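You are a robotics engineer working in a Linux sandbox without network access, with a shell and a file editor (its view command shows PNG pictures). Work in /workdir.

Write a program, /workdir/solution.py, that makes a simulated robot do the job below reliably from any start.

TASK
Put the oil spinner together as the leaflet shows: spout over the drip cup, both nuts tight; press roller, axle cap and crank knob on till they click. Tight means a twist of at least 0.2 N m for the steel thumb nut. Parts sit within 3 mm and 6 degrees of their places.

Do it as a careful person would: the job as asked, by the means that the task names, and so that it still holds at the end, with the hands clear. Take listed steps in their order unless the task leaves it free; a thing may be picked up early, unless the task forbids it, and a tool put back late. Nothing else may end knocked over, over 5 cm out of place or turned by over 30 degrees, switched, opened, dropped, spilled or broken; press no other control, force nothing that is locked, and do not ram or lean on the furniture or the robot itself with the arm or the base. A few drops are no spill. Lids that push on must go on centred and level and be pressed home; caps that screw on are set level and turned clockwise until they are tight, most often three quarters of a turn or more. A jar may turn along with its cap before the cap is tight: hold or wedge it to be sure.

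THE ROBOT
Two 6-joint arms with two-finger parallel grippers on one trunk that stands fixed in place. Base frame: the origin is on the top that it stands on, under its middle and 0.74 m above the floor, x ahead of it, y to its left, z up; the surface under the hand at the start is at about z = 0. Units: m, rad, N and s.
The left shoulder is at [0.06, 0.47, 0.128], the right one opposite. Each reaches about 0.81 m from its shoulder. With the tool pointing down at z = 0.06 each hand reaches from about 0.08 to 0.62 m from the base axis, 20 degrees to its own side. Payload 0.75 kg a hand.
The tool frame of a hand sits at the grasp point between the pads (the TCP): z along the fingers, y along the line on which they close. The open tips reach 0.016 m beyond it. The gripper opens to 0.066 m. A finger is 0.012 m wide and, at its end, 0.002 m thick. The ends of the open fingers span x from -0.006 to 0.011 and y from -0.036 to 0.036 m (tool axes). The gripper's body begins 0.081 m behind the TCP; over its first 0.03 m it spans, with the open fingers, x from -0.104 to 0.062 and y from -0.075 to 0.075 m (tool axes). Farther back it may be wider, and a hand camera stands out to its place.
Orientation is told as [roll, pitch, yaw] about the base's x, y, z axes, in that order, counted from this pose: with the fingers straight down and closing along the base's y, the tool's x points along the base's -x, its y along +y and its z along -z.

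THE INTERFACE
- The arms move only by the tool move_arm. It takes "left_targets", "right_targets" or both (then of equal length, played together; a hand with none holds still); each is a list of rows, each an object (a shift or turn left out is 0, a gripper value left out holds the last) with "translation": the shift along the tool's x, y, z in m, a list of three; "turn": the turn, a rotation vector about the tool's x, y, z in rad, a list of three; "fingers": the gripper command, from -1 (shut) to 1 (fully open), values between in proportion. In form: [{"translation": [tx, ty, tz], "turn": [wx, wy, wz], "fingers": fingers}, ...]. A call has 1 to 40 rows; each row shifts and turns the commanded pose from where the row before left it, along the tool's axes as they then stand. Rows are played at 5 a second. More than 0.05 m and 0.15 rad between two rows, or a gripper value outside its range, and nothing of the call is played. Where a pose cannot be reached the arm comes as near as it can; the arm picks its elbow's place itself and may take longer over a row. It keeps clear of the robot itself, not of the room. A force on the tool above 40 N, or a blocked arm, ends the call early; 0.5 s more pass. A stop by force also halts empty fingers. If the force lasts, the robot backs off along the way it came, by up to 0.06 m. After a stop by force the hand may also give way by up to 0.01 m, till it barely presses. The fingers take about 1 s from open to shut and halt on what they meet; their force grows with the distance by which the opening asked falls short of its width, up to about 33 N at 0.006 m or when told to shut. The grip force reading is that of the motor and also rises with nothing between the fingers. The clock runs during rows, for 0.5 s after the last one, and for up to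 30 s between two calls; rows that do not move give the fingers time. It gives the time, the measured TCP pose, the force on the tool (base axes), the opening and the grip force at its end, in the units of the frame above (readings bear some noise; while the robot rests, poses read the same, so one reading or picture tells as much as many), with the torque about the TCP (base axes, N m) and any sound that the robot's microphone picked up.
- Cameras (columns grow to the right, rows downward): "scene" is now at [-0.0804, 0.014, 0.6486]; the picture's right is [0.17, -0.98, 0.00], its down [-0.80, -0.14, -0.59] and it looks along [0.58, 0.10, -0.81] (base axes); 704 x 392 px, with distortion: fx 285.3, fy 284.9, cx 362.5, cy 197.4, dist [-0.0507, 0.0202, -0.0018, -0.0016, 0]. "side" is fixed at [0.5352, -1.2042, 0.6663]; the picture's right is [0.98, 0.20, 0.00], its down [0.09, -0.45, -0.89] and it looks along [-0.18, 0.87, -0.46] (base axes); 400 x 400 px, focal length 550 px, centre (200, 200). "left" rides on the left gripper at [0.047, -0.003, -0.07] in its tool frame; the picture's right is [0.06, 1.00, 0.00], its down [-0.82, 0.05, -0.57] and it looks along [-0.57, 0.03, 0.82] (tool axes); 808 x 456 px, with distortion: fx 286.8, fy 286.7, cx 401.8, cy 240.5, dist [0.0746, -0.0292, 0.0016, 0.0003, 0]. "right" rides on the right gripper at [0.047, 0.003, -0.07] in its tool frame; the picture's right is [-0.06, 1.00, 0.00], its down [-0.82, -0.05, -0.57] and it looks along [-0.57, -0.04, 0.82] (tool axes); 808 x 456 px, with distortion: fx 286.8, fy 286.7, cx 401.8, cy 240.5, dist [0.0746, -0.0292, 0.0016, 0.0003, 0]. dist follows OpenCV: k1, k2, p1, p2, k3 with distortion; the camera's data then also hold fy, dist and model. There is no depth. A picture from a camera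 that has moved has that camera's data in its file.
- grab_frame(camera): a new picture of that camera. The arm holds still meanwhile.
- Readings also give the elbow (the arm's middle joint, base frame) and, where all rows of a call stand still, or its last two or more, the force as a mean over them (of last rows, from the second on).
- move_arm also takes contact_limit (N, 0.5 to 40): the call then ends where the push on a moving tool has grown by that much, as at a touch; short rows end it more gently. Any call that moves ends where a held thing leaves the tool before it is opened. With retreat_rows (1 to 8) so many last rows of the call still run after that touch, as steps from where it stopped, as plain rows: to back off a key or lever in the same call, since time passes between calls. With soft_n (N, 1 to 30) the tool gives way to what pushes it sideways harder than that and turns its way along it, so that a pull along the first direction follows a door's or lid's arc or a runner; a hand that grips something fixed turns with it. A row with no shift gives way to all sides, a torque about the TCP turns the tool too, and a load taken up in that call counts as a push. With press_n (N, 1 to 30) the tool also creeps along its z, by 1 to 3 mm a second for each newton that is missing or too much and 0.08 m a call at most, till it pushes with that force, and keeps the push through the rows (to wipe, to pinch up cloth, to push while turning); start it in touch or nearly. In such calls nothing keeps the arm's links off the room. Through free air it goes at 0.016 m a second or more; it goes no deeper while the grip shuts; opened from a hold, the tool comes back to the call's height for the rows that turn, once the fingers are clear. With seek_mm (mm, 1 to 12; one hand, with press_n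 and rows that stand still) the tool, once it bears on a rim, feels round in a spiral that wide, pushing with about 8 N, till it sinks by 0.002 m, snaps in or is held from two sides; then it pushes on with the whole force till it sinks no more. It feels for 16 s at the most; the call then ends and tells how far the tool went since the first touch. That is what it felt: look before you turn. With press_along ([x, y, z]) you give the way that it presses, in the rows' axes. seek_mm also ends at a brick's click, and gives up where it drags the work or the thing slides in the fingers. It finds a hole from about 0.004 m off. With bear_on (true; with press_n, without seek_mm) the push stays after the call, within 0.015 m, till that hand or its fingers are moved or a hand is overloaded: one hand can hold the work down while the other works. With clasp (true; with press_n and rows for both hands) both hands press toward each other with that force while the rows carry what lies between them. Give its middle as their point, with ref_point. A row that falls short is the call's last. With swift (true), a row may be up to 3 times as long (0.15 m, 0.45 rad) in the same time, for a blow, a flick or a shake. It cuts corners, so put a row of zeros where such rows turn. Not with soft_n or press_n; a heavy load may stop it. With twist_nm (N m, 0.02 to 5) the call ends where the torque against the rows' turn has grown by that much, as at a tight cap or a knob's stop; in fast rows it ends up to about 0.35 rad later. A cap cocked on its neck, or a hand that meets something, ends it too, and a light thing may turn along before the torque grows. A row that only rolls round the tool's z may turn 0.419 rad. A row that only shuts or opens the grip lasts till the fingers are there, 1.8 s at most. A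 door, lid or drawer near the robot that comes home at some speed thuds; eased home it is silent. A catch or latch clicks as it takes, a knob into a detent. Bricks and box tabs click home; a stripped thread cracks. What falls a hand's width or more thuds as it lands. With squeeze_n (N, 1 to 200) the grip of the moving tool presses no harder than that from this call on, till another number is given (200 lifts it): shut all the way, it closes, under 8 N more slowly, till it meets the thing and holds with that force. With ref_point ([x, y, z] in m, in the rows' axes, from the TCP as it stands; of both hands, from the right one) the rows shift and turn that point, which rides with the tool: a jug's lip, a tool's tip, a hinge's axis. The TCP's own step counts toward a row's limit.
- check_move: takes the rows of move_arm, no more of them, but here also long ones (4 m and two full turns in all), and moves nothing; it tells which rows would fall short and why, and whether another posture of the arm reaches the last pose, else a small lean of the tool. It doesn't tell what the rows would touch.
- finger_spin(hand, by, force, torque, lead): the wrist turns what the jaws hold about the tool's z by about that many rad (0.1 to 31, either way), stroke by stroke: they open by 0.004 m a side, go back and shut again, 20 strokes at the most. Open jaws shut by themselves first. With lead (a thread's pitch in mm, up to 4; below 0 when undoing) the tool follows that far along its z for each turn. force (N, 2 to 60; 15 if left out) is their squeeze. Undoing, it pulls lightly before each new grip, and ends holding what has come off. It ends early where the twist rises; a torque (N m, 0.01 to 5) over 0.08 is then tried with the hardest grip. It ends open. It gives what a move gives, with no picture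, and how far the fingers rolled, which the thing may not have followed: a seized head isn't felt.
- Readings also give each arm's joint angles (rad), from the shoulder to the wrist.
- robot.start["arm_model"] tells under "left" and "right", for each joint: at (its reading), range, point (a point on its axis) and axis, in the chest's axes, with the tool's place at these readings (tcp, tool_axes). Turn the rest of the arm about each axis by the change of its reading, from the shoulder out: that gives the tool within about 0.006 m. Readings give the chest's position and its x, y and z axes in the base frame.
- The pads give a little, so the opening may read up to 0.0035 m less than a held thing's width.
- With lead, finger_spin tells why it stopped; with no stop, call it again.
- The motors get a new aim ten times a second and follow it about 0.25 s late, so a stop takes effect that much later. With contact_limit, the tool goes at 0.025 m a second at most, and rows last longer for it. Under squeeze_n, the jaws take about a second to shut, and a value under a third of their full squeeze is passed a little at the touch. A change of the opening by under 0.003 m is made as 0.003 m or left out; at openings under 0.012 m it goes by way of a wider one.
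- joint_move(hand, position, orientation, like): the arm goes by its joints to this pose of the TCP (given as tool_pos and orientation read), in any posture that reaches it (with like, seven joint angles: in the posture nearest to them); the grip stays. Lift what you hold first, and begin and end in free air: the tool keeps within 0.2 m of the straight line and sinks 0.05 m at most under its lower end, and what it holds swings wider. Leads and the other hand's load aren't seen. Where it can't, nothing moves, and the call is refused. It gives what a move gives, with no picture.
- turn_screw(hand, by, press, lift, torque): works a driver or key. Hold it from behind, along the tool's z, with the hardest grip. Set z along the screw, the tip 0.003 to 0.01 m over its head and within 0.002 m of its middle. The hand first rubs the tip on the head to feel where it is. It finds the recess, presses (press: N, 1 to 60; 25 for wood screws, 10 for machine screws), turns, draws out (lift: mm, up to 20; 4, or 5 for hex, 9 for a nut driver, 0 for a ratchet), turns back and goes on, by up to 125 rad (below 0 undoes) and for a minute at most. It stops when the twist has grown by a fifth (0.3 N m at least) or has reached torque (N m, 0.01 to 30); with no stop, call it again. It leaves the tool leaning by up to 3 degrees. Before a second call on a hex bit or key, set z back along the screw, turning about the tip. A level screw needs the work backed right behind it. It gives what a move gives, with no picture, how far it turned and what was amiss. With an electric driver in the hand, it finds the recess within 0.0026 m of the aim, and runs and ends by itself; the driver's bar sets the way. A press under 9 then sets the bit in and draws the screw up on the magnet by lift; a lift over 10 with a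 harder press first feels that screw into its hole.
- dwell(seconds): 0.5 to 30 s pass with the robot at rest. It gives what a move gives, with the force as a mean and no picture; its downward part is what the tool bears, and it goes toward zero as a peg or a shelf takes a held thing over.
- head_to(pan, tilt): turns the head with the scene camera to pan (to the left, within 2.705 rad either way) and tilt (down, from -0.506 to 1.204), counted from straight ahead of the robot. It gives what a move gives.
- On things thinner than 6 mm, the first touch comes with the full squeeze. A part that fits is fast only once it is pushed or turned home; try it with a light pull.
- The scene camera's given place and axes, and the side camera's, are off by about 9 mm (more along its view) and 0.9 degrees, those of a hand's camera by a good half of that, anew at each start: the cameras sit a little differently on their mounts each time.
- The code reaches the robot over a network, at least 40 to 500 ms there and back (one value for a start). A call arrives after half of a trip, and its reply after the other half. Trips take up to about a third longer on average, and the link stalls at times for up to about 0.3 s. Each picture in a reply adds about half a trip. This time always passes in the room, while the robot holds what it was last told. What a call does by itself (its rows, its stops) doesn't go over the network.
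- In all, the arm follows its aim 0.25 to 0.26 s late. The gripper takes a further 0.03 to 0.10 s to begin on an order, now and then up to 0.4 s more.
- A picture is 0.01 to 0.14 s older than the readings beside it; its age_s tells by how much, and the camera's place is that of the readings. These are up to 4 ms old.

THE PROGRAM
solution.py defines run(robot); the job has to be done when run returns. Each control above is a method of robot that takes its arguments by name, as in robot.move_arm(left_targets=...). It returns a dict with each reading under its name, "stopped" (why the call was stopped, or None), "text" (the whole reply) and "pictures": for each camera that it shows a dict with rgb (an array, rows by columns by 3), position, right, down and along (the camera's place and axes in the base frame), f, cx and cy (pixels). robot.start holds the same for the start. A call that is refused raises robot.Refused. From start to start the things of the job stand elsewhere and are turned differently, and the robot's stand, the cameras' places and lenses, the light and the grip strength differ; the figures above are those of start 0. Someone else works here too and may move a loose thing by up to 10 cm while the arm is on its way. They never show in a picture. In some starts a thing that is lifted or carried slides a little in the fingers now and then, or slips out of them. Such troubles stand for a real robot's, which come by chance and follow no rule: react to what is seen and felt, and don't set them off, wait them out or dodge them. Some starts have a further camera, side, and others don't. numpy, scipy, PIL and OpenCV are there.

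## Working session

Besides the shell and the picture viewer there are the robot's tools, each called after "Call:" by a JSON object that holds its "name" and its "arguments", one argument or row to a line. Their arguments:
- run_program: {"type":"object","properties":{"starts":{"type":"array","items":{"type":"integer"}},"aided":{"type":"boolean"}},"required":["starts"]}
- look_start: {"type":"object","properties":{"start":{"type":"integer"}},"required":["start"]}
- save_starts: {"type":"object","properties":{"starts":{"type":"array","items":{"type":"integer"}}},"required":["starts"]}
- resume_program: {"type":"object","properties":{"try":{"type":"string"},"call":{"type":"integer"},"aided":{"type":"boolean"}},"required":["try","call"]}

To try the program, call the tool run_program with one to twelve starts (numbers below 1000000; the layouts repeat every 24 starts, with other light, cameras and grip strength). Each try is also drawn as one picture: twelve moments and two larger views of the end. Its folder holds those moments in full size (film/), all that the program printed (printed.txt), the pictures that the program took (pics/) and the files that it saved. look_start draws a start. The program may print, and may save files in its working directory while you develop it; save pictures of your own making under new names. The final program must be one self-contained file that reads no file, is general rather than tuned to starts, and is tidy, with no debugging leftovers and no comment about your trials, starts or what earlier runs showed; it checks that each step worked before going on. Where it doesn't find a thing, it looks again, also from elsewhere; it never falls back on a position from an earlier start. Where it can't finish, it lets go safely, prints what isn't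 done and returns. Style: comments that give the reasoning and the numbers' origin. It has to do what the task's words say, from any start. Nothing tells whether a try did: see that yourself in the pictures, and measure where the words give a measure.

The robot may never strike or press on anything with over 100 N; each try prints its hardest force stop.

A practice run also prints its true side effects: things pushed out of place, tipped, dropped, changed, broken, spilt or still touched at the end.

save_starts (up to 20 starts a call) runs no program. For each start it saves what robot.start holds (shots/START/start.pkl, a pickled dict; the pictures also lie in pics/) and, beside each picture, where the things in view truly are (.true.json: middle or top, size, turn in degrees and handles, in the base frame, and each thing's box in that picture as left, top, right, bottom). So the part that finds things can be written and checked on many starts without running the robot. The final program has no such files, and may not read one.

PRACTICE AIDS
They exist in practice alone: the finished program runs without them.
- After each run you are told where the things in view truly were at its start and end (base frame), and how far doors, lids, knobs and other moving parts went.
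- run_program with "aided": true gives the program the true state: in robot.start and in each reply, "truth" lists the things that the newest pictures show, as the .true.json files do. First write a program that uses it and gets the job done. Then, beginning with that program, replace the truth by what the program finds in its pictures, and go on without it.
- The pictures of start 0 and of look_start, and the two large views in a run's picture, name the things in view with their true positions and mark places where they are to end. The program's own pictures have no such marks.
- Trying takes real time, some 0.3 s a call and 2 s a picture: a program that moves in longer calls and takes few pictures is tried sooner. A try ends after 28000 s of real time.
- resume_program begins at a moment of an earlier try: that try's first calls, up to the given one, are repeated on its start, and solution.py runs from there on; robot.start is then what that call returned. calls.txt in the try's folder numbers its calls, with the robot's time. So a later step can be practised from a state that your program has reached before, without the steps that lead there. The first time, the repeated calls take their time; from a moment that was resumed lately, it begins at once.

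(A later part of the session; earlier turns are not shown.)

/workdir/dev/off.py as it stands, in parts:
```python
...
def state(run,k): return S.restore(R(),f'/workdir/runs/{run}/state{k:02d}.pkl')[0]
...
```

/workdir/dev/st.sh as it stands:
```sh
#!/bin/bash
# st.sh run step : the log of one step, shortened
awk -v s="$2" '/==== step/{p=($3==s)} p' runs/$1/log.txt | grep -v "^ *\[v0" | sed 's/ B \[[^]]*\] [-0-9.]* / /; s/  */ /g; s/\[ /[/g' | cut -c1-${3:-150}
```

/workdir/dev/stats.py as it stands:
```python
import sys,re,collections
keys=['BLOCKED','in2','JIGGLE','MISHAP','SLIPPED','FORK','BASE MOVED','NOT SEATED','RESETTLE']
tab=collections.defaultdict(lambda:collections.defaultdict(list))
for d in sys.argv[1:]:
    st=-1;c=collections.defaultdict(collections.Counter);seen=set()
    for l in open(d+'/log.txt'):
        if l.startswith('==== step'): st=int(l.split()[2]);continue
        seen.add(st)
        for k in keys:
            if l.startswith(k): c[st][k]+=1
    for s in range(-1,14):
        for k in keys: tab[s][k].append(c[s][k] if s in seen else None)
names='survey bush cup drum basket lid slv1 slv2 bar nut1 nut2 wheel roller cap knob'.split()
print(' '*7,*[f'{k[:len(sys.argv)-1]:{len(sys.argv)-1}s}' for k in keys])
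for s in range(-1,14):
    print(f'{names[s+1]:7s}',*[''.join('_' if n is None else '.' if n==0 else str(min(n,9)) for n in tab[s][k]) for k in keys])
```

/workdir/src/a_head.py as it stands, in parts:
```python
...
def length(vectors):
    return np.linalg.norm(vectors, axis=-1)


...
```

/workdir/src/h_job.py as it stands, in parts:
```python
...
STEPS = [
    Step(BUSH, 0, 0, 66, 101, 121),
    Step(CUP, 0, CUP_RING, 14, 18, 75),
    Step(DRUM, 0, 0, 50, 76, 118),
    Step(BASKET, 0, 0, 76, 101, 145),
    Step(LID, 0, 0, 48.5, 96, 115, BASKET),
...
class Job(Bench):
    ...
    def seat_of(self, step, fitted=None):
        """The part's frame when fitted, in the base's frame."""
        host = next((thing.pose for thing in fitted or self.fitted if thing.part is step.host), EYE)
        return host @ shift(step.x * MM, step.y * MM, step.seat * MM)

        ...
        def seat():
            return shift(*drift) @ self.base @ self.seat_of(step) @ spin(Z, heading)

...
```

Call:
{"name": "run_program", "arguments": {
  "starts": [9,10,11,7],
  "aided": true
}}

```text
start 9: the program ran to its end; ended at 1080 s after 521 calls; force stops 0; side effects: none; picture: runs/036_start9/film.png
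truly, at the start (base frame, m): spinner base middle [0.403, 0.069, 0.084], turned -82.0 degrees; drip cup middle [0.111, -0.074, 0.014], turned -22.0 degrees; bearing bush middle [0.246, -0.04, 0.005], turned 30.0 degrees; spinner drum middle [0.572, 0.307, 0.04], turned 89.0 degrees; spinner basket middle [0.177, 0.208, 0.048], turned -46.0 degrees; spinner lid middle [0.309, 0.477, 0.011], turned -80.0 degrees; spacer sleeve middle [0.424, -0.157, 0.02], turned -120.0 degrees; spacer sleeve middle [0.239, -0.113, 0.02], turned 152.0 degrees; bridge bar middle [0.204, -0.333, 0.021], turned 177.0 degrees; hand wheel middle [0.409, -0.232, 0.013], turned 79.0 degrees; steel thumb nut middle [0.307, -0.273, 0.007], turned -70.0 degrees; steel thumb nut middle [0.519, -0.277, 0.007], turned 82.0 degrees; drive roller middle [0.372, -0.348, 0.009], turned 93.0 degrees; axle cap middle [0.169, -0.2, 0.007], turned 10.0 degrees; crank knob middle [0.48, 0.436, 0.009], turned -170.0 degrees; oil spinner leaflet middle [0.634, -0.01, 0.133], turned -90.0 degrees
truly, at the end (base frame, m): spinner base middle [0.409, 0.061, 0.084], turned -81.0 degrees; drip cup middle [0.342, 0.051, 0.028], turned 47.0 degrees; bearing bush middle [0.449, 0.068, 0.071], turned 54.0 degrees; spinner drum middle [0.436, 0.066, 0.09], turned -81.0 degrees; spinner basket middle [0.449, 0.068, 0.124], turned -36.0 degrees; spinner lid middle [0.449, 0.067, 0.135], turned -115.0 degrees; spacer sleeve middle [0.433, 0.178, 0.128], turned -111.0 degrees; spacer sleeve middle [0.467, -0.043, 0.128], turned 130.0 degrees; bridge bar middle [0.449, 0.068, 0.168], turned -81.0 degrees; hand wheel middle [0.409, -0.232, 0.013], turned 79.0 degrees; steel thumb nut middle [0.466, -0.043, 0.165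], turned -138.0 degrees; steel thumb nut middle [0.432, 0.178, 0.165], turned -34.0 degrees; drive roller middle [0.372, -0.348, 0.009], turned 93.0 degrees; axle cap middle [0.169, -0.2, 0.007], turned 10.0 degrees; crank knob middle [0.48, 0.436, 0.009], turned -170.0 degrees
Trouble: the bridge bar is no longer where it was.
Trouble: the fingers did not shut on the nut.
Trouble: the thumb nut does not sit in its place.
Trouble: stopped in row 6 (right hand): the held thing left the tool; the commanded pose is now the measured one.
Trouble: no grip takes the thumb nut to its place.
Trouble: no grip takes the thumb nut to its place.
Trouble: no grip takes the thumb nut to its place.
Trouble: no grip takes the thumb nut to its place.
Traceback (most recent call last):
  File "solution.py", line 2513, in run
    assert b.persist(b.do,STEPS[k])
           ~~~~~~~~~^^^^^^^^^^^^^^^
AssertionError

start 10: the program ran to its end; ended at 1120 s after 600 calls; force stops 0; side effects: none; picture: runs/036_start10/film.png
truly, at the start (base frame, m): spinner base middle [0.382, -0.017, 0.084], turned 2.0 degrees; drip cup middle [0.093, -0.211, 0.014], turned 156.0 degrees; bearing bush middle [0.606, -0.294, 0.005], turned 151.0 degrees; spinner drum middle [0.482, 0.322, 0.04], turned -172.0 degrees; spinner basket middle [0.281, 0.261, 0.048], turned 141.0 degrees; spinner lid middle [0.272, 0.487, 0.011], turned 49.0 degrees; spacer sleeve middle [0.502, -0.34, 0.02], turned 131.0 degrees; spacer sleeve middle [0.154, -0.146, 0.02], turned -170.0 degrees; bridge bar middle [0.533, -0.4, 0.021], turned -175.0 degrees; hand wheel middle [0.395, -0.242, 0.013], turned -9.0 degrees; steel thumb nut middle [0.314, -0.34, 0.007], turned -125.0 degrees; steel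 thumb nut middle [0.248, -0.472, 0.007], turned -95.0 degrees; drive roller middle [0.205, -0.194, 0.009], turned 7.0 degrees; axle cap middle [0.215, -0.129, 0.007], turned -28.0 degrees; crank knob middle [0.607, 0.421, 0.009], turned -127.0 degrees; oil spinner leaflet middle [0.634, -0.01, 0.133], turned -90.0 degrees
truly, at the end (base frame, m): spinner base middle [0.382, -0.015, 0.084], turned 2.0 degrees; drip cup middle [0.384, -0.081, 0.028], turned 172.0 degrees; bearing bush middle [0.38, 0.026, 0.071], turned 99.0 degrees; spinner drum middle [0.381, 0.012, 0.09], turned 2.0 degrees; spinner basket middle [0.381, 0.026, 0.124], turned 129.0 degrees; spinner lid middle [0.381, 0.025, 0.135], turned -80.0 degrees; spacer sleeve middle [0.493, 0.03, 0.128], turned 56.0 degrees; spacer sleeve middle [0.269, 0.023, 0.128], turned -137.0 degrees; bridge bar middle [0.381, 0.025, 0.168], turned 2.0 degrees; hand wheel middle [0.395, -0.242, 0.013], turned -9.0 degrees; steel thumb nut middle [0.269, 0.023, 0.165], turned 84.0 degrees; steel thumb nut middle [0.493, 0.029, 0.167], turned -137.0 degrees; drive roller middle [0.205, -0.194, 0.009], turned 7.0 degrees; axle cap middle [0.215, -0.129, 0.007], turned -28.0 degrees; crank knob middle [0.607, 0.421, 0.009], turned -127.0 degrees
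Trouble: the bearing bush has turned in the fingers.
Trouble: the fingers did not shut on the bearing bush.
Trouble: the bearing bush is no longer where it was.
Trouble: the fingers did not shut on the nut.
Trouble: the fingers did not shut on the nut.
Trouble: the thumb nut does not sit in its place.
Trouble: no grip takes the thumb nut to its place.
Trouble: no grip takes the thumb nut to its place.
Trouble: no grip takes the thumb nut to its place.
Trouble: no grip takes the thumb nut to its place.
Traceback (most recent call last):
  File "solution.py", line 2513, in run
    assert b.persist(b.do,STEPS[k])
           ~~~~~~~~~^^^^^^^^^^^^^^^
AssertionError

start 11: the program ran to its end; ended at 1018 s after 580 calls; force stops 0; side effects: none; picture: runs/036_start11/film.png
truly, at the start (base frame, m): spinner base middle [0.284, 0.05, 0.084], turned -90.0 degrees; drip cup middle [0.427, -0.29, 0.014], turned -155.0 degrees; bearing bush middle [0.306, -0.109, 0.005], turned -16.0 degrees; spinner drum middle [0.385, 0.303, 0.04], turned -172.0 degrees; spinner basket middle [0.055, 0.171, 0.048], turned 25.0 degrees; spinner lid middle [0.434, 0.502, 0.011], turned -17.0 degrees; spacer sleeve middle [0.08, -0.017, 0.02], turned -105.0 degrees; spacer sleeve middle [0.392, -0.359, 0.02], turned -120.0 degrees; bridge bar middle [0.442, -0.09, 0.021], turned -95.0 degrees; hand wheel middle [0.313, -0.186, 0.013], turned -93.0 degrees; steel thumb nut middle [0.231, -0.215, 0.007], turned -17.0 degrees; steel thumb nut middle [0.069, -0.141, 0.007], turned 30.0 degrees; drive roller middle [0.142, -0.265, 0.009], turned -43.0 degrees; axle cap middle [0.368, -0.424, 0.007], turned 164.0 degrees; crank knob middle [0.438, 0.148, 0.009],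 turned 138.0 degrees; oil spinner leaflet middle [0.584, -0.01, 0.133], turned -90.0 degrees
truly, at the end (base frame, m): spinner base middle [0.284, 0.05, 0.084], turned -90.0 degrees; drip cup middle [0.218, 0.05, 0.028], turned 174.0 degrees; bearing bush middle [0.325, 0.05, 0.071], turned -60.0 degrees; spinner drum middle [0.312, 0.05, 0.09], turned -89.0 degrees; spinner basket middle [0.325, 0.05, 0.124], turned 57.0 degrees; spinner lid middle [0.325, 0.051, 0.135], turned -62.0 degrees; spacer sleeve middle [0.325, 0.163, 0.128], turned 18.0 degrees; spacer sleeve middle [0.325, -0.062, 0.128], turned -45.0 degrees; bridge bar middle [0.325, 0.051, 0.168], turned -90.0 degrees; hand wheel middle [0.324, 0.0, 0.17], turned -90.0 degrees; steel thumb nut middle [0.325, 0.162, 0.165], turned 174.0 degrees; steel thumb nut middle [0.325, -0.062, 0.165], turned -141.0 degrees; drive roller middle [0.325, 0.051, 0.168], turned -87.0 degrees; axle cap middle [0.324, -0.001, 0.187], turned -151.0 degrees; crank knob middle [0.324, -0.029, 0.187], turned 106.0 degrees

start 7: the program ran to its end; ended at 1020 s after 512 calls; force stops 0; side effects: none; picture: runs/036_start7/film.png
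truly, at the start (base frame, m): spinner base middle [0.295, 0.029, 0.084], turned 90.0 degrees; drip cup middle [0.04, -0.122, 0.014], turned 105.0 degrees; bearing bush middle [0.156, -0.045, 0.005], turned 54.0 degrees; spinner drum middle [0.469, 0.354, 0.04], turned -142.0 degrees; spinner basket middle [0.188, 0.314, 0.048], turned -172.0 degrees; spinner lid middle [0.296, 0.485, 0.011], turned -76.0 degrees; spacer sleeve middle [0.524, -0.289, 0.02], turned -128.0 degrees; spacer sleeve middle [0.193, -0.299, 0.02], turned 70.0 degrees; bridge bar middle [0.524, -0.351, 0.021], turned -2.0 degrees; hand wheel middle [0.382, -0.196, 0.013], turned -169.0 degrees; steel thumb nut middle [0.032, -0.198, 0.007], turned -108.0 degrees; steel thumb nut middle [0.495, -0.415, 0.007], turned 17.0 degrees; drive roller middle [0.301, -0.348, 0.009], turned -60.0 degrees; axle cap middle [0.454, -0.009, 0.007], turned 6.0 degrees; crank knob middle [0.427, 0.512, 0.009], turned 131.0 degrees; oil spinner leaflet middle [0.634, -0.01, 0.133], turned -90.0 degrees
truly, at the end (base frame, m): spinner base middle [0.295, 0.029, 0.084], turned 90.0 degrees; drip cup middle [0.362, 0.029, 0.028], turned 15.0 degrees; bearing bush middle [0.254, 0.03, 0.071], turned 84.0 degrees; spinner drum middle [0.267, 0.029, 0.09], turned 89.0 degrees; spinner basket middle [0.254, 0.029, 0.124], turned 174.0 degrees; spinner lid middle [0.254, 0.03, 0.135], turned -166.0 degrees; spacer sleeve middle [0.255, 0.142, 0.128], turned -34.0 degrees; spacer sleeve middle [0.253, -0.083, 0.128], turned 101.0 degrees; bridge bar middle [0.255, 0.03, 0.168], turned 90.0 degrees; hand wheel middle [0.255, 0.082, 0.17], turned 93.0 degrees; steel thumb nut middle [0.253, -0.083, 0.165], turned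 -14.0 degrees; steel thumb nut middle [0.254, 0.141, 0.165], turned 174.0 degrees; drive roller middle [0.254, 0.029, 0.168], turned 0.0 degrees; axle cap middle [0.255, 0.082, 0.187], turned 21.0 degrees; crank knob middle [0.253, 0.111, 0.187], turned 107.0 degrees
```

```bash
cd /workdir && python dev/stats.py runs/036_start*; dev/st.sh 036_start9 9 175 | grep -v "^ T\|slip?" | cut -c1-175 | head -90
```

```text
        BLOC in2  JIGG MISH SLIP FORK BASE NOT  RESE
survey  .... .... .... .... .... .... .... .... ....
bush    1... 1... .... 3... 1... .... .... .... ....
cup     .... .... .... .... .... .... .... .... ....
drum    .... .... .... .... 1111 .... .... .... ....
basket  .... .... .... .... 1.1. .... .... .... ....
lid     .... .... .... .... .... .... .... .... ....
slv1    .... ..1. .... .... .... .... .... .... ....
slv2    .... ..1. ..1. .... .... .... .... .... ....
bar     .... ..1. .31. ...1 .... .... .... .... ....
nut1    .... .... .... .... .... .... .... .... ....
nut2    .... .... .... 7..7 .... .... .... 1..1 ....
wheel   _.._ _1._ _.._ _.._ _.._ _.._ _.._ _.._ _.._
roller  _.._ _1._ _.._ _.._ _11_ _.._ _.._ _.._ _1._
cap     _3._ _.._ _.._ _.._ _.._ _.._ _.._ _.._ _.._
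knob    _.._ _.._ _.._ _.._ _.._ _.._ _.._ _.._ _.._
==== step 9 call 348 time 627.20 cpu 60.51
chain thumb nut 4.68 [('right', np.int64(10))]
move thumb nut right True 45.00
measure thumb nut 0.53 [0.59 1.2 -0.07]
measure thumb nut 0.72 [0.08 -0.07 -0.08]
gripped thumb nut 24.70 27.10
grip thumb nut 0.88 144 [0. 0.11 -0.02 0.13 0.01 0.24] free 0.90 [0.06 0.27 -0.06 -0.15 -0.01 0.37]
base 0.64 56 [0.11 0.88 1.23 -0.11] 1.70
 drift 0.55 381 [1.53 0.33 -0.31]
 off [0.1 0.15 0.23 3.08 0.07 20.22]
spot 0.65 0.65
base 0.68 81 [0.24 0.13 1. 0.01] 1.48
 drift 0.60 376 [1.63 0.26 0.21]
 off [0.15 -0.29 0.33 1.22 0.36 5.23]
settled 0.64 4.68
in -2.14 [-0.19 -0.05 -0.05 -0.34 1.12 0.46] [23.6, 15.1, 5.8]
stroke 2.45 5.53 -0.04 [0.23, -0.21, 0.33] [-5.0, -17.1, -3.5] [-0.66 -0.51 0.65 -0.1 0.07 2.38] 24.30
 regrip 0.59 24.30 [-0.01, -0.09, -0.07]
stroke 2.44 5.14 0.13 [0.13, 0.05, 0.31] [-5.5, -18.2, -0.5] [-0.53 -0.38 0.52 -0.4 -0.84 1.99] 24.30
 regrip 0.51 24.70 [-0.3, 0.14, 0.19]
stroke 2.46 4.75 -0.02 [0.23, 0.0, 0.26] [-8.4, -23.1, 1.0] [-0.54 0.02 0.54 -0.99 -0.67 2.86] 24.70
 regrip 0.50 24.70 [0.21, -0.08, -0.17]
stroke 2.46 4.36 0.01 [0.11, -0.25, 0.28] [-5.4, -19.8, 0.2] [-0.96 -0.49 0.95 -3.13 -0.81 2.51] 24.30
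 regrip 0.38 24.30 [0.21, -0.13, -0.17]
stroke 2.47 3.97 0.09 [0.09, -0.19, 0.32] [-6.4, -19.0, 0.3] [-0.9 -0.59 0.89 -4.15 0.1 1.14] 24.30
 regrip 0.11 24.30 [-0.01, 0.0, -0.03]
stroke 2.46 3.57 0.21 [0.06, 0.01, 0.33] [-3.9, -18.8, -0.2] [-0.83 -0.47 0.82 -3.58 -0.64 4.4 ] 24.30
 regrip 0.54 24.70 [0.28, -0.14, -0.2]
stroke 2.46 3.18 0.10 [0.13, -0.03, 0.31] [-4.5, -21.7, 0.0] [-0.95 -0.71 0.94 -5.28 -1.03 4.73] 24.30
 regrip 0.32 24.30 [0.05, -0.01, -0.02]
stroke 2.46 2.79 0.24 [0.04, 0.02, 0.34] [-2.0, -20.5, -0.4] [-0.8 -0.41 0.79 -4.92 -0.81 6.92] 24.30
 regrip 0.47 24.70 [-0.28, 0.15, 0.13]
stroke 2.48 2.40 0.14 [0.04, -0.02, 0.26] [-6.7, -24.5, 0.5] [-0.91 -0.19 0.91 -6.66 -2.15 7.55] 24.30
 regrip 0.63 24.70 [0.02, 0.17, 0.15]
stroke 2.48 2.00 0.13 [0.09, -0.03, 0.3] [-5.1, -22.6, -0.1] [-1.07 -0.55 1.06 -7.12 -1.77 6.34] 24.30
 settle 4 [0.07 0.02 0.2 0.09 0.06 -1.65] [33.09 -31.8 24.54 43.62 91.09 -78.98] [-0.09 1.33 -3.07 0.05 1.09 1.11] [1.0, 1.9, -0.5]
 regrip 0.11 24.30 [-0.07, 0.11, 0.14]
stroke 2.46 1.61 0.11 [0.15, -0.11, 0.37] [-2.4, -17.7, -0.4] [-1.2 -0.86 1.18 -8.39 -0.91 5.67] 24.30
 regrip 0.24 24.30 [0.1, 0.11, 0.13]
stroke 2.47 1.22 0.24 [-0.03, -0.01, 0.29] [-1.2, -17.1, 0.0] [-1. -0.83 0.99 -9.55 -2.33 6.15] 24.30
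 regrip 0.45 24.30 [0.23, -0.1, -0.14]
stroke 2.48 0.82 0.09 [0.1, -0.01, 0.26] [-5.8, -25.2, 0.2] [-0.76 -0.52 0.76 -7.69 -3.3 8.52] 24.30
 settle 4 [0.08 0.7 -1.05 1.24 -0.76 -9.91] [33.05 -30.48 20.57 43.47 93.48 -78.43] [0.01 1.47 -3.28 0.05 0.75 1.12] [-1.5, -1.7, 0.2]
 settle 5 [0.05 0.06 -1.95 -1.58 -0.64 2.78] [32.76 -28.46 19.35 43.94 94.05 -79.41] [0.01 1.25 -3.28 0.06 0.67 1.12] [-22.6, -14.0, -5.8]
 settle 6 [-0.6 0.22 -2.41 -0.95 -0.34 -2.19] [32.64 -28.5 18.73 44.49 94.55 -79.62] [0.01 1.25 -3.28 0.09 0.66 1.09] [-10.2, -6.2, -4.6]
 regrip 1.01 24.70 [-0.29, 0.1, 0.16]
stroke 2.52 0.42 0.04 [0.11, -0.15, 0.27] [-4.4, -24.5, 0.0] [-1.35 -0.64 1.34 -10.58 -1.1 7.34] 24.30
 settle 4 [-0.17 0.67 -0.88 -1.2 -0.74 -6.85] [32.81 -29.48 19.48 43.72 93.63 -78.61] [-0.04 1.07 -3.17 0.08 0.64 1.11] [-13.3, -10.1, -5.0]
 settle 5 [-0.4 0.48 -1.47 -1.71 -0.14 -3.22] [32.63 -28.93 19.28 44.09 93.9 -79.33] [-0.02 1.12 -3.17 0.06 0.72 1.15] [3.5, 2.4, 4.9]
 settle 6 [0.04 0.79 -1.41 -0.23 -0.52 -9.19] [32.89 -28.88 17.76 43.61 94.77 -78.16] [-0.02 1.12 -3.17 0.02 0.58 1.03] [-15.8, -10.9, -6.4]
 regrip 0.57 0.00 [-0.04, 0.23, 0.2]
MISHAP the fingers did not shut on the nut 
spot 0.61 0.61
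base 0.10 21 [0.03 0.59 0.28 -0. ] 0.69
 heights 0.30 0.30 -0.66 -0.66
seated thumb nut 0.12 0.30 141 [-0.48 -0.04 -0. -0.1 -0.04 -0.66]
spot 0.61 0.61
base 0.07 73 [-0.06 -0.08 -0.48 -0.02] 0.59
 heights 0.23 0.21 0.01 10.59
seated thumb nut 0.07 0.23 128 [-0.01 -0.08 -0. -0.42 -0.21 0.01]
base 0.12 25 [0.03 0.47 0.26 -0. ] 0.57
 heights 0.21 0.27 -0.76 4.10
seated thumb nut 0.07 0.21 136 [-0.25 -0.2 -0. -0.39 -0.24 -0.76]
NOT SEATED
MISHAP the thumb nut does not sit in its place 
spot 0.62 0.62
dumped hunt 488
 rest 0.36 [538.54 -76.71 14.31] 99.74 0.00 [0. 0.22 0.32 0.3 0.47]
 rest 0.36 [539.92 -76.65 12.43] 90.00 0.08 [0. 0.09 0.25 0.22 0.36]
 rest 0.29 [535.68 -155.12 14.91] 89.79 0.00 [0.21 0.28 0.19 0.24 0.36]
 rest 0.39 [536.37 -155.16 12.53] 90.00 0.08 [0.28 0.32 0.2 0.21 0.32]
 rest 0.27 [535.64 -158.81 14.15] 89.50 0.00 [0.23 0.28 0.25 0.13 0.27]
 rest 0.35 [536.03 -159.27 12.48] 90.00 0.08 [0.24 0.32 0.24 0.21 0.25]
 rest 0.40 [535.62 -160.54 13.76] 84.88 0.00 [0.37 0.09 0.5 0.16 0.33]
 rest 0.35 [535.53 -160.58 12.45] 90.00 0.08 [0.19 0.13 0.42 0.19 0.21]
 rest 0.33 [535.5 -164.55 14.76] 87.05 0.00 [0.29 0.06 0.4 0.16 0.3 ]
 rest 0.36 [535.44 -163.48 12.46] 90.00 0.08 [0.22 0.13 0.37 0.21 0.25]
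 rest 0.34 [536.62 -75.37 14.61] 94.73 0.00 [0. 0.29 0.39 0.3 0.32]
 rest 0.33 [536.27 -75.3 12.46] 90.00 0.08 [0. 0.2 0.33 0.23 0.2 ]
 rest 0.32 [537.85 -164.84 12.28] 105.06 0.00 [0.34 0.28 0.32 0.31 0.29]
 rest 0.39 [536.85 -166.45 12.5 ] 90.00 0.08 [0.29 0.35 0.21 0.15 0.29]
 rest 0.40 [536.58 -76.2 15.49] 94.05 0.00 [0. 0.29 0.56 0.3 0.35]
 rest 0.42 [536.53 -79.49 12.45] 90.00 0.08 [0. 0.13 0.35 0.29 0.37]
 rest 0.27 [535.13 -44.99 14.58] 53.39 0.00 [0. 0.23 0.18 0.4 0.01]
 rest 0.24 [536.47 -51.57 13.13] 70.57 0.00 [0. 0.31 0.2 0.21 0.05]
 rest 0.56 [469.63 -42.61 165.23] 2.49 0.00 [0.59 0.5 0.49 0.57 0.51]
 rest 0.39 [469.25 -42.03 166.29] 41.37 0.00 [0.48 0.33 0.34 0.34 0.29]
 rest 0.26 [580.53 42.67 9.02] 87.36 0.00 [0. 0.05 0.31 0.28 0.2 ]
 rest 0.32 [578.24 41.33 12.38] 90.00 0.08 [0. 0.06 0.22 0.3 0.21]
 rest 0.32 [540.81 -76.9 10.67] 81.26 0.00 [0. 0.36 0.26 0.17 0.34]
```

```bash
cd /workdir && dev/st.sh 036_start10 9 175 | grep -v "slip?\|rest " | cut -c1-175 | head -84; python - <<'E'
exec(open('/workdir/dev/off.py').read())
for run in ('036_start9','036_start10','031_start5','031_start7','031_start6'):
    j=state(run,9);seat=j.base@j.seat_of(STEPS[9]);print(run,seat[:3,3],[length(seat[:2,3]-a.root[:2,3]).round(3) for a in j.arms])
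E
```

```text
==== step 9 call 394 time 680.40 cpu 77.52
chain thumb nut 14.32 [('right', np.int64(4)), ('left', np.int64(9))]
move thumb nut right False 0.00
 T [-112.32 -1.03 165. ] tilt 0 yaw 82.00 [0.158, 0.172] 
measure thumb nut 0.60 [0.12 -0.2 -0.05]
 T [-112.32 -1.03 165. ] tilt 0 yaw 82.00 [0.158, 0.172] 
measure thumb nut 0.49 [-0.11 -0.11 -0.07]
gripped thumb nut 24.80 22.10
 T [-112.32 -1.03 165. ] tilt 0 yaw 82.00 [0.158, 0.172] 
 T [-140.94 -494.61 7. ] tilt 0 yaw -96.00 [0.0, 0.014] inhand err [9.15 -2.18 0.11]
grip thumb nut 0.53 120 [-0. 0.06 0. -0.19 -0.02 0.23] free 0.82 [0.49 1.37 -0. -0.34 -0.18 0.8 ]
 T [-112.32 -1.03 165. ] tilt 0 yaw 82.00 [0.158, 0.172] 
 T [-287.85 -202. 63. ] tilt 0 yaw -21.00 [0.055, 0.07] inhand err [3.27 -6.28 0.41]
 T [-112.32 -1.03 165. ] tilt 0 yaw 82.00 [0.158, 0.172] 
measure thumb nut 0.64 [0.94 1.12 -0.01]
chain thumb nut 3.39 [('left', np.int64(9))]
move thumb nut left True 37.00
 T [-112.32 -1.03 165. ] tilt 0 yaw 82.00 [0.158, 0.172] 
measure thumb nut 0.69 [0.05 -4.15 -0.04]
 T [-112.32 -1.03 165. ] tilt 0 yaw 82.00 [0.158, 0.172] 
measure thumb nut 0.67 [-0.7 -0.97 0.33]
gripped thumb nut 24.50 22.30
 T [-112.32 -1.03 165. ] tilt 0 yaw 82.00 [0.158, 0.172] 
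 T [-289.89 -203.97 7. ] tilt 0 yaw -21.00 [0.0, 0.014] inhand err [3.87 -2.78 -0.28]
grip thumb nut 0.88 150 [0. 0.1 -0.02 0.19 0.06 -0.58] free 0.88 [-0.01 0.24 -0.02 0.37 -0.06 -0.61]
 T [-112.32 -1.03 165. ] tilt 0 yaw 82.00 [0.158, 0.172] 
 T [109.77 2.09 196. ] tilt 1 yaw 105.00 [0.188, 0.203] inhand err [-1.96 2. 0.45]
base 0.33 6 [0.05 -0.04 0.39 -0. ] 0.48
 drift 0.32 50 [-0.11 -0.17 0.02]
 off [0.48 0.05 0.44 -0.07 0.26 23.06]
 T [-112.32 -1.03 165. ] tilt 0 yaw 82.00 [0.158, 0.172] 
 T [109.77 2.09 196. ] tilt 1 yaw 105.00 [0.188, 0.203] inhand err [-1.96 2. 0.45]
spot 0.71 0.71
 T [-112.32 -1.03 165. ] tilt 0 yaw 82.00 [0.158, 0.172] 
 T [110.79 3.07 182. ] tilt 0 yaw 105.00 [0.175, 0.189] inhand err [-1.5 2.32 0.7 ]
base 0.17 6 [-0.06 0.04 -0.48 0. ] 0.59
 drift 0.26 70 [0.37 -0.37 -0.18]
 off [0.37 -0.13 0.29 -0.82 -0.65 9.26]
 settle 4 [0.27 -0.41 1.14 -0.81 -0.96 -1.41] [-56.08 -35.52 26.58 33.81 80.48 -62.27] [0.04 0.59 -1.24 -0.15 0.82 0.26] [0.1, -2.3, -0.5]
 settle 5 [0.27 -0.41 1.15 -0.91 -0.96 -1.41] [-56.07 -35.5 26.54 33.81 80.5 -62.26] [0.01 0.59 -1.24 -0.15 0.82 0.26] [7.6, -11.8, 3.9]
 settle 6 [0.28 -0.52 1.26 0.25 -0.15 -0.91] [-56.17 -35.52 26.63 33.71 80.48 -62.27] [0.01 0.59 -1.24 -0.15 0.82 0.26] [1.6, 0.9, -0.9]
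settled 0.29 4.41
in -2.89 [0.3 0.38 -0.13 -0.1 1.72 -0.29] [4.8, -6.9, 8.4]
stroke 1.76 5.64 -0.09 [-0.15, -0.35, 0.25] [-18.1, 10.0, -6.2] [-0.43 -0.29 0.33 -1.55 0.2 3.29] 24.50
 regrip 0.55 25.20 [0.22, 0.08, 0.18]
stroke 1.76 5.36 -0.14 [-0.08, -0.39, 0.22] [-22.7, 14.8, -2.1] [-0.17 0.39 0.13 -0.82 -0.01 0.84] 25.20
 regrip 0.23 24.50 [-0.07, -0.31, -0.19]
stroke 1.76 5.08 -0.01 [-0.16, -0.21, 0.22] [-20.4, 14.1, -0.9] [-0.17 0.16 0.13 0.7 0.49 1.63] 24.50
 regrip 0.27 24.80 [0.1, 0.01, 0.08]
stroke 1.77 4.80 -0.16 [-0.07, -0.4, 0.21] [-20.2, 12.2, -1.6] [-0.36 -0.01 0.27 -1.45 0.09 0.16] 24.50
 settle 4 [0.65 0.05 -1.03 -1.26 1.84 -4.14] [-56.44 -32.42 21.34 33.86 83.54 -63.32] [0.02 0.32 -1.32 -0.1 0.62 0.21] [2.9, -7.3, 2.0]
 settle 5 [0.06 0.23 -1.96 -0.47 1.13 -0.09] [-56.7 -31.86 21.18 34.66 84.13 -64.24] [0.04 0.28 -1.32 -0.16 0.67 0.27] [-5.3, 9.1, -0.5]
 settle 6 [0.27 0.21 -2.4 -0.21 0.41 -5.1 ] [-56.69 -31.51 19.51 34.58 85.32 -63.98] [0.04 0.28 -1.32 -0.16 0.45 0.27] [-10.9, 16.1, -7.4]
 regrip 0.46 0.00 [0.17, 0.06, 0.19]
MISHAP the fingers did not shut on the nut 
 T [-112.3 -0.03 165. ] tilt 0 yaw 82.00 [0.158, 0.172] 
 T [111.75 1.06 171. ] tilt 0 yaw 63.00 [0.164, 0.178] 
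spot 0.70 0.70
 T [-112.3 -0.03 165. ] tilt 0 yaw 82.00 [0.158, 0.172] 
 T [111.75 1.06 171. ] tilt 0 yaw 63.00 [0.164, 0.178] 
base 0.85 41 [-0.07 0.96 -0.57 0.13] 1.19
 heights 0.72 0.72 -0.56 -0.56
seated thumb nut 0.35 0.72 142 [-0.29 1.02 -0. 0.87 -0.4 -0.56]
 T [-112.3 -0.03 165. ] tilt 0 yaw 82.00 [0.158, 0.172] 
 T [111.75 1.06 171. ] tilt 0 yaw 63.00 [0.164, 0.178] 
base 0.00 0 [0. -0. 0. 0.] 0.00
 settle 4 [0.23 0.28 -0.85 -0.27 -0.09 -5.85] [-56.06 -36.59 28.84 33.16 78.44 -61.03] [-0.05 0.08 -0.67 -0.16 0.32 -0.03] [-0.7, 2.7, -1.3]
 settle 5 [-0.07 -0.09 -1.32 -1.18 1.04 1.3 ] [-56.06 -35.49 28.06 33.15 78.82 -61.37] [-0.06 -0.06 -0.67 -0.15 0.27 -0.07] [-12.3, 19.1, -5.1]
 settle 6 [0.19 0.42 -2.29 -0.78 0.44 -1.91] [-56.26 -35.51 27.69 33.79 79.32 -62.39] [-0.07 -0.06 -0.67 -0.16 0.28 -0.07] [-4.9, 9.6, -6.1]
 regrip 0.90 24.80 [-0.13, -0.1, -0.09]
stroke 1.71 4.53 -0.01 [-0.11, -0.2, 0.21] [-21.3, 14.3, -1.1] [-0.23 -0. 0.17 -1.74 0.13 -1.04] 24.80
 regrip 0.11 24.80 [0.17, 0.3, 0.17]
stroke 1.68 4.26 -0.10 [-0.21, -0.31, 0.21] [-21.9, 14.1, -1.3] [-0.01 0.16 0.01 -1.22 -0.08 -1.09] 24.80
 regrip 0.31 24.50 [0.01, -0.02, 0.05]
stroke 1.68 3.99 -0.11 [-0.01, -0.39, 0.25] [-20.2, 12.2, -2.0] [-0.23 0.05 0.18 0.61 0.01 0.74] 24.50
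 regrip 0.23 24.10 [-0.06, -0.2, -0.06]
stroke 1.69 3.72 -0.14 [-0.1, -0.39, 0.22] [-20.1, 13.5, -0.6] [-0.28 0.28 0.21 -0.72 0.08 -1.79] 24.10
 regrip 0.56 24.80 [0.19, 0.29, 0.12]
stroke 1.68 3.45 -0.10 [-0.07, -0.32, 0.21] [-21.6, 13.0, -1.0] [-0.31 -0. 0.24 -0.88 -0.03 -0.48] 24.50
 regrip 0.55 24.80 [0.04, -0.11, -0.02]
stroke 1.68 3.19 -0.13 [-0.05, -0.36, 0.21] [-19.4, 11.7, -0.9] [-0.09 -0.01 0.07 0.03 0.27 0.29] 24.80
 regrip 0.33 25.20 [-0.15, -0.26, -0.19]
stroke 1.69 2.92 -0.15 [-0.06, -0.41, 0.22] [-21.5, 14.7, -0.7] [-0.08 0.39 0.06 0.28 -0.03 0.58] 25.20
 regrip 0.53 24.50 [-0.06, 0.09, -0.08]
036_start9 [ 0.46 -0.04  0.17] [np.float64(0.643), np.float64(0.587)]
036_start10 [0.49 0.03 0.17] [np.float64(0.618), np.float64(0.659)]
031_start5 [0.36 0.03 0.17] [np.float64(0.531), np.float64(0.586)]
031_start7 [0.25 0.14 0.17] [np.float64(0.384), np.float64(0.643)]
031_start6 [ 0.39 -0.08  0.17] [np.float64(0.642), np.float64(0.504)]
```

```bash
cd /workdir && dev/st.sh 036_start10 0 150 | grep -v "slip?" | head -60; dev/st.sh 036_start11 12 150 | grep -v "slip?\|hole\|^base"
```

```text
==== step 0 call 68 time 121.50 cpu 31.08
chain bearing bush 4.21 [('right', np.int64(8))]
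move bearing bush right True 30.00
measure bearing bush 0.79 [-0.77 -1.55 0.01]
measure bearing bush 0.50 [-0.95 -0.07 -0.12]
gripped bearing bush 20.70 21.70
 T [214.23 -324.65 5. ] tilt 0 yaw 149.00 [0.0, 0.01] inhand err [1.95 1.81 0.11]
grip bearing bush 0.51 106 [-0. 0.02 0.01 -0.39 -0.06 0.27] free 0.73 [-0.37 -1.63 0.28 -0.76 -0.14 1.91]
 T [0.5 2.01 126. ] tilt 0 yaw -165.00 [0.121, 0.131] inhand err [0.09 0.85 -0.43]
base 0.76 351 [0.01 0.73 0.19 -0.11] 0.76
 drift 0.76 351 [0.72 0.21 -0.11]
 off [-0.12 -0.18 0.02 0.66 1.05 55.46]
 T [0.5 2.01 112. ] tilt 0 yaw -165.00 [0.107, 0.117] inhand err [-0.27 1.03 -0.96]
base 0.80 354 [-0.01 0.66 0.26 -0.05] 0.72
 drift 0.80 354 [0.65 0.28 -0.05]
 off [0.02 -0.07 0.01 0.7 0.55 42.03]
settled 0.48 3.19
in -4.51 [0.33 -1.02 -0.55 3.81 1.68 30.49] [5.8, 10.0, 10.4]
in2 -4.49 [0.23 -0.7 0.22 4.61 2.35 30.51] [-12.2, -16.8, 3.4]
BLOCKED
 T [-0.57 0.04 115. ] tilt 44 yaw -176.00 [0.101, 0.129] inhand err [-1.01 -0.86 0.52]
 wide 0.23 0.38 [0.46 38.91 -0.88 4.44 0.05 10.17]
SLIPPED
MISHAP the bearing bush has turned in the fingers 
 T [-201.52 -310.13 76. ] tilt 95 yaw 143.00 [0.061, 0.092] inhand err [5.24 5.63 7.01]
measure bearing bush 0.25 [-5.29 -6.45 -0.01]
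spot 0.76 0.76
chain bearing bush 7.53 [('right', np.int64(11))]
move bearing bush right True -35.00
measure bearing bush 0.31 [2.99 6.09 -0. ]
measure bearing bush 0.22 [1.01 -0.21 -0.02]
gripped bearing bush 0.00 17.70
MISHAP the fingers did not shut on the bearing bush 
spot 0.76 0.76
chain bearing bush 13.36 [('right', np.int64(11))]
move bearing bush right True -35.00
measure bearing bush 0.29 [-5.54 -7.91 -0. ]
measure bearing bush 0.20 [1.26 -0.11 -0.01]
MISHAP the bearing bush is no longer where it was 
spot 0.78 0.78
found bearing bush 0.97 [0.17 -0.31 0.01] 0.00
chain bearing bush 5.24 [('right', np.int64(8))]
move bearing bush right True 30.00
measure bearing bush 0.68 [1.27 1.09 0.04]
measure bearing bush 0.69 [-0.14 0.31 -0.1 ]
gripped bearing bush 20.70 21.90
 T [-218.27 -331.56 5. ] tilt 0 yaw 171.00 [0.0, 0.01] inhand err [-0.19 -2.35 0.04]
grip bearing bush 0.68 122 [0. 0.14 -0.01 0.2 -0.04 -0.09] free 0.70 [0.44 0.9 -0.23 0.4 0.16 -0.86]
 T [-1.6 -0.92 123. ] tilt 0 yaw 98.00 [0.117, 0.128] inhand err [-0.98 0.18 0.23]
base 0.74 385 [0.26 0.69 0.24 0.19] 1.02
 drift 0.68 386 [0.67 0.33 0.14]
 off [-0.05 -0.03 0.26 0.64 -1.39 51.8 ]
 T [1.43 -0.02 112. ] tilt 0 yaw 97.00 [0.107, 0.117] inhand err [-0.12 -0.45 0.13]
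base 0.75 384 [0.28 0.56 0.16 0.5 ] 0.90
 drift 0.72 385 [0.54 0.23 0.47]
 off [-0.24 -0.12 -0.2 -0.14 1.29 41.08]
 settle 4 [0.25 0.03 -0.43 0.03 0.22 -0.31] [50.86 -41.46 47.46 22.13 66.92 -66.5 ] [-0.04 0.16 -0.02 0.06 -0.01 0.02] [9.7, 10.2, -0.3]
settled 0.22 3.81
in -8.95 [-0.23 -0.14 -0.04 0.04 0.46 26.05] [2.6, 2.9, 6.4]
down [-0.34 -0.22 -0.14 -0.34 -0.12 0.37] [1.7, 0.0, 6.5]
==== step 12 call 504 time 914.60 cpu 69.28
chain axle cap 2.93 [('right', np.int64(6))]
move axle cap right True 15.00
measure axle cap 0.73 [1.36 -0.82 0. ]
measure axle cap 0.65 [0.06 0.16 0.05]
gripped axle cap 16.60 32.90
 T [475. 44. 7.] tilt 1 yaw 254.00 [0.0, 0.013] inhand err [-0.41 -0.18 0.45]
grip axle cap 0.78 64 [0. 0.02 -0. 0.53 -0.02 -0.17] free 0.86 [0.36 3.79 -0.1 -0.06 0.04 -0.09]
 T [51. 1. 211.] tilt 1 yaw -62.00 [0.205, 0.218] inhand err [-0.2 0.21 -0.36]
 drift 0.66 318 [-0.37 -0.09 -0.64]
 off [-0.39 0.1 -0.53 1.39 -1.11 23.88]
 T [51. 1. 212.] tilt 1 yaw -62.00 [0.205, 0.218] inhand err [-0.2 0.21 0.64]
spot 0.63 0.63
 T [52. 0. 204.] tilt 1 yaw -62.00 [0.197, 0.21] inhand err [-0.51 -0.14 0.72]
 wide 0.66 0.41 [-0.27 -36.34 0.43 3.61 0.44 -0.79]
 drift 0.64 306 [-0.1 0.06 -0.46]
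 off [-0.13 -0.54 -0.18 0.72 -0.94 16.11]
settled 0.68 4.51
in -2.45 [0.57 -1. -0.22 -0.33 0.16 5.55] [8.5, 19.4, 8.9]
BLOCKED
 T [50. 2. 204.] tilt 1 yaw -61.00 [0.197, 0.21] inhand err [0.01 0.27 0.39]
 wide 0.69 0.11 [0.25 -44.59 0.69 4.65 0.7 -0.84]
 drift 0.67 299 [0.08 -0.22 -0.34]
 off [-0.01 -0.42 -0.05 2.75 -0.9 16.42]
 settle 4 [0.5 -0.37 0.23 1.46 0.19 -1.74] [61.33 -49.62 40.56 -2.36 85.29 3.22] [-0.11 0.34 -0.6 0.09 0.23 -0.01] [-5.9, -9.6, -5.9]
 settle 5 [0.5 -0.37 0.24 -0.57 -1.09 1.26] [61.2 -49.15 40.37 -2.33 85.02 3.1 ] [-0.11 0.26 -0.6 0.09 0.24 -0.07] [-5.1, -9.8, -3.6]
 settle 6 [0.76 -0.26 -0.11 -0.52 -0.09 1.37] [61.21 -49.23 40.49 -2.45 85.14 2.73] [-0.11 0.23 -0.6 0.09 0.27 -0.04] [-0.1, -0.2, -6.2]
settled 0.52 2.13
in -1.57 [0.37 -0.87 -0.13 0.76 -0.08 6.43] [9.5, 18.2, 8.4]
BLOCKED
 T [53. 0. 205.] tilt 0 yaw -62.00 [0.199, 0.212] inhand err [0.21 0.38 -0.13]
 drift 0.68 333 [-0.26 -0.1 -0.64]
 off [-0.01 -0.07 -0.14 -1.02 -1.79 17.55]
settled 0.32 4.65
in -1.80 [0.2 -1.08 -0.15 -0.73 -0.03 6.2 ] [9.9, 17.8, 8.1]
BLOCKED
 T [47. -1. 204.] tilt 1 yaw -61.00 [0.197, 0.21] inhand err [-0.08 0.54 0.48]
 drift 0.68 299 [-0.12 0.21 -0.56]
 off [0.08 -0.6 0. 2.75 3. 16.14]
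settled 0.45 4.35
in -4.89 [0.07 -0.53 -0.02 -0.39 0.94 3.11] [10.0, 17.1, 6.8]
press 4.02 [0.11 -0.22 -0.1 0.08 -1.12 0.53] [0.0, 1.4, 10.5]
 >> 544 move_arm heard: snap
press 8.02 [0.13 -0.28 0. 0.1 -0.7 -0.37] [4.0, 6.4, 19.3]
 T [51. -1. 187.] tilt 0 yaw -61.00 [0.181, 0.194] 
 heights 0.72 0.72 1.37 1.60
seated axle cap 0.43 0.72 86 [-0. 0.02 -0. 0.26 -0.61 1.37]
```

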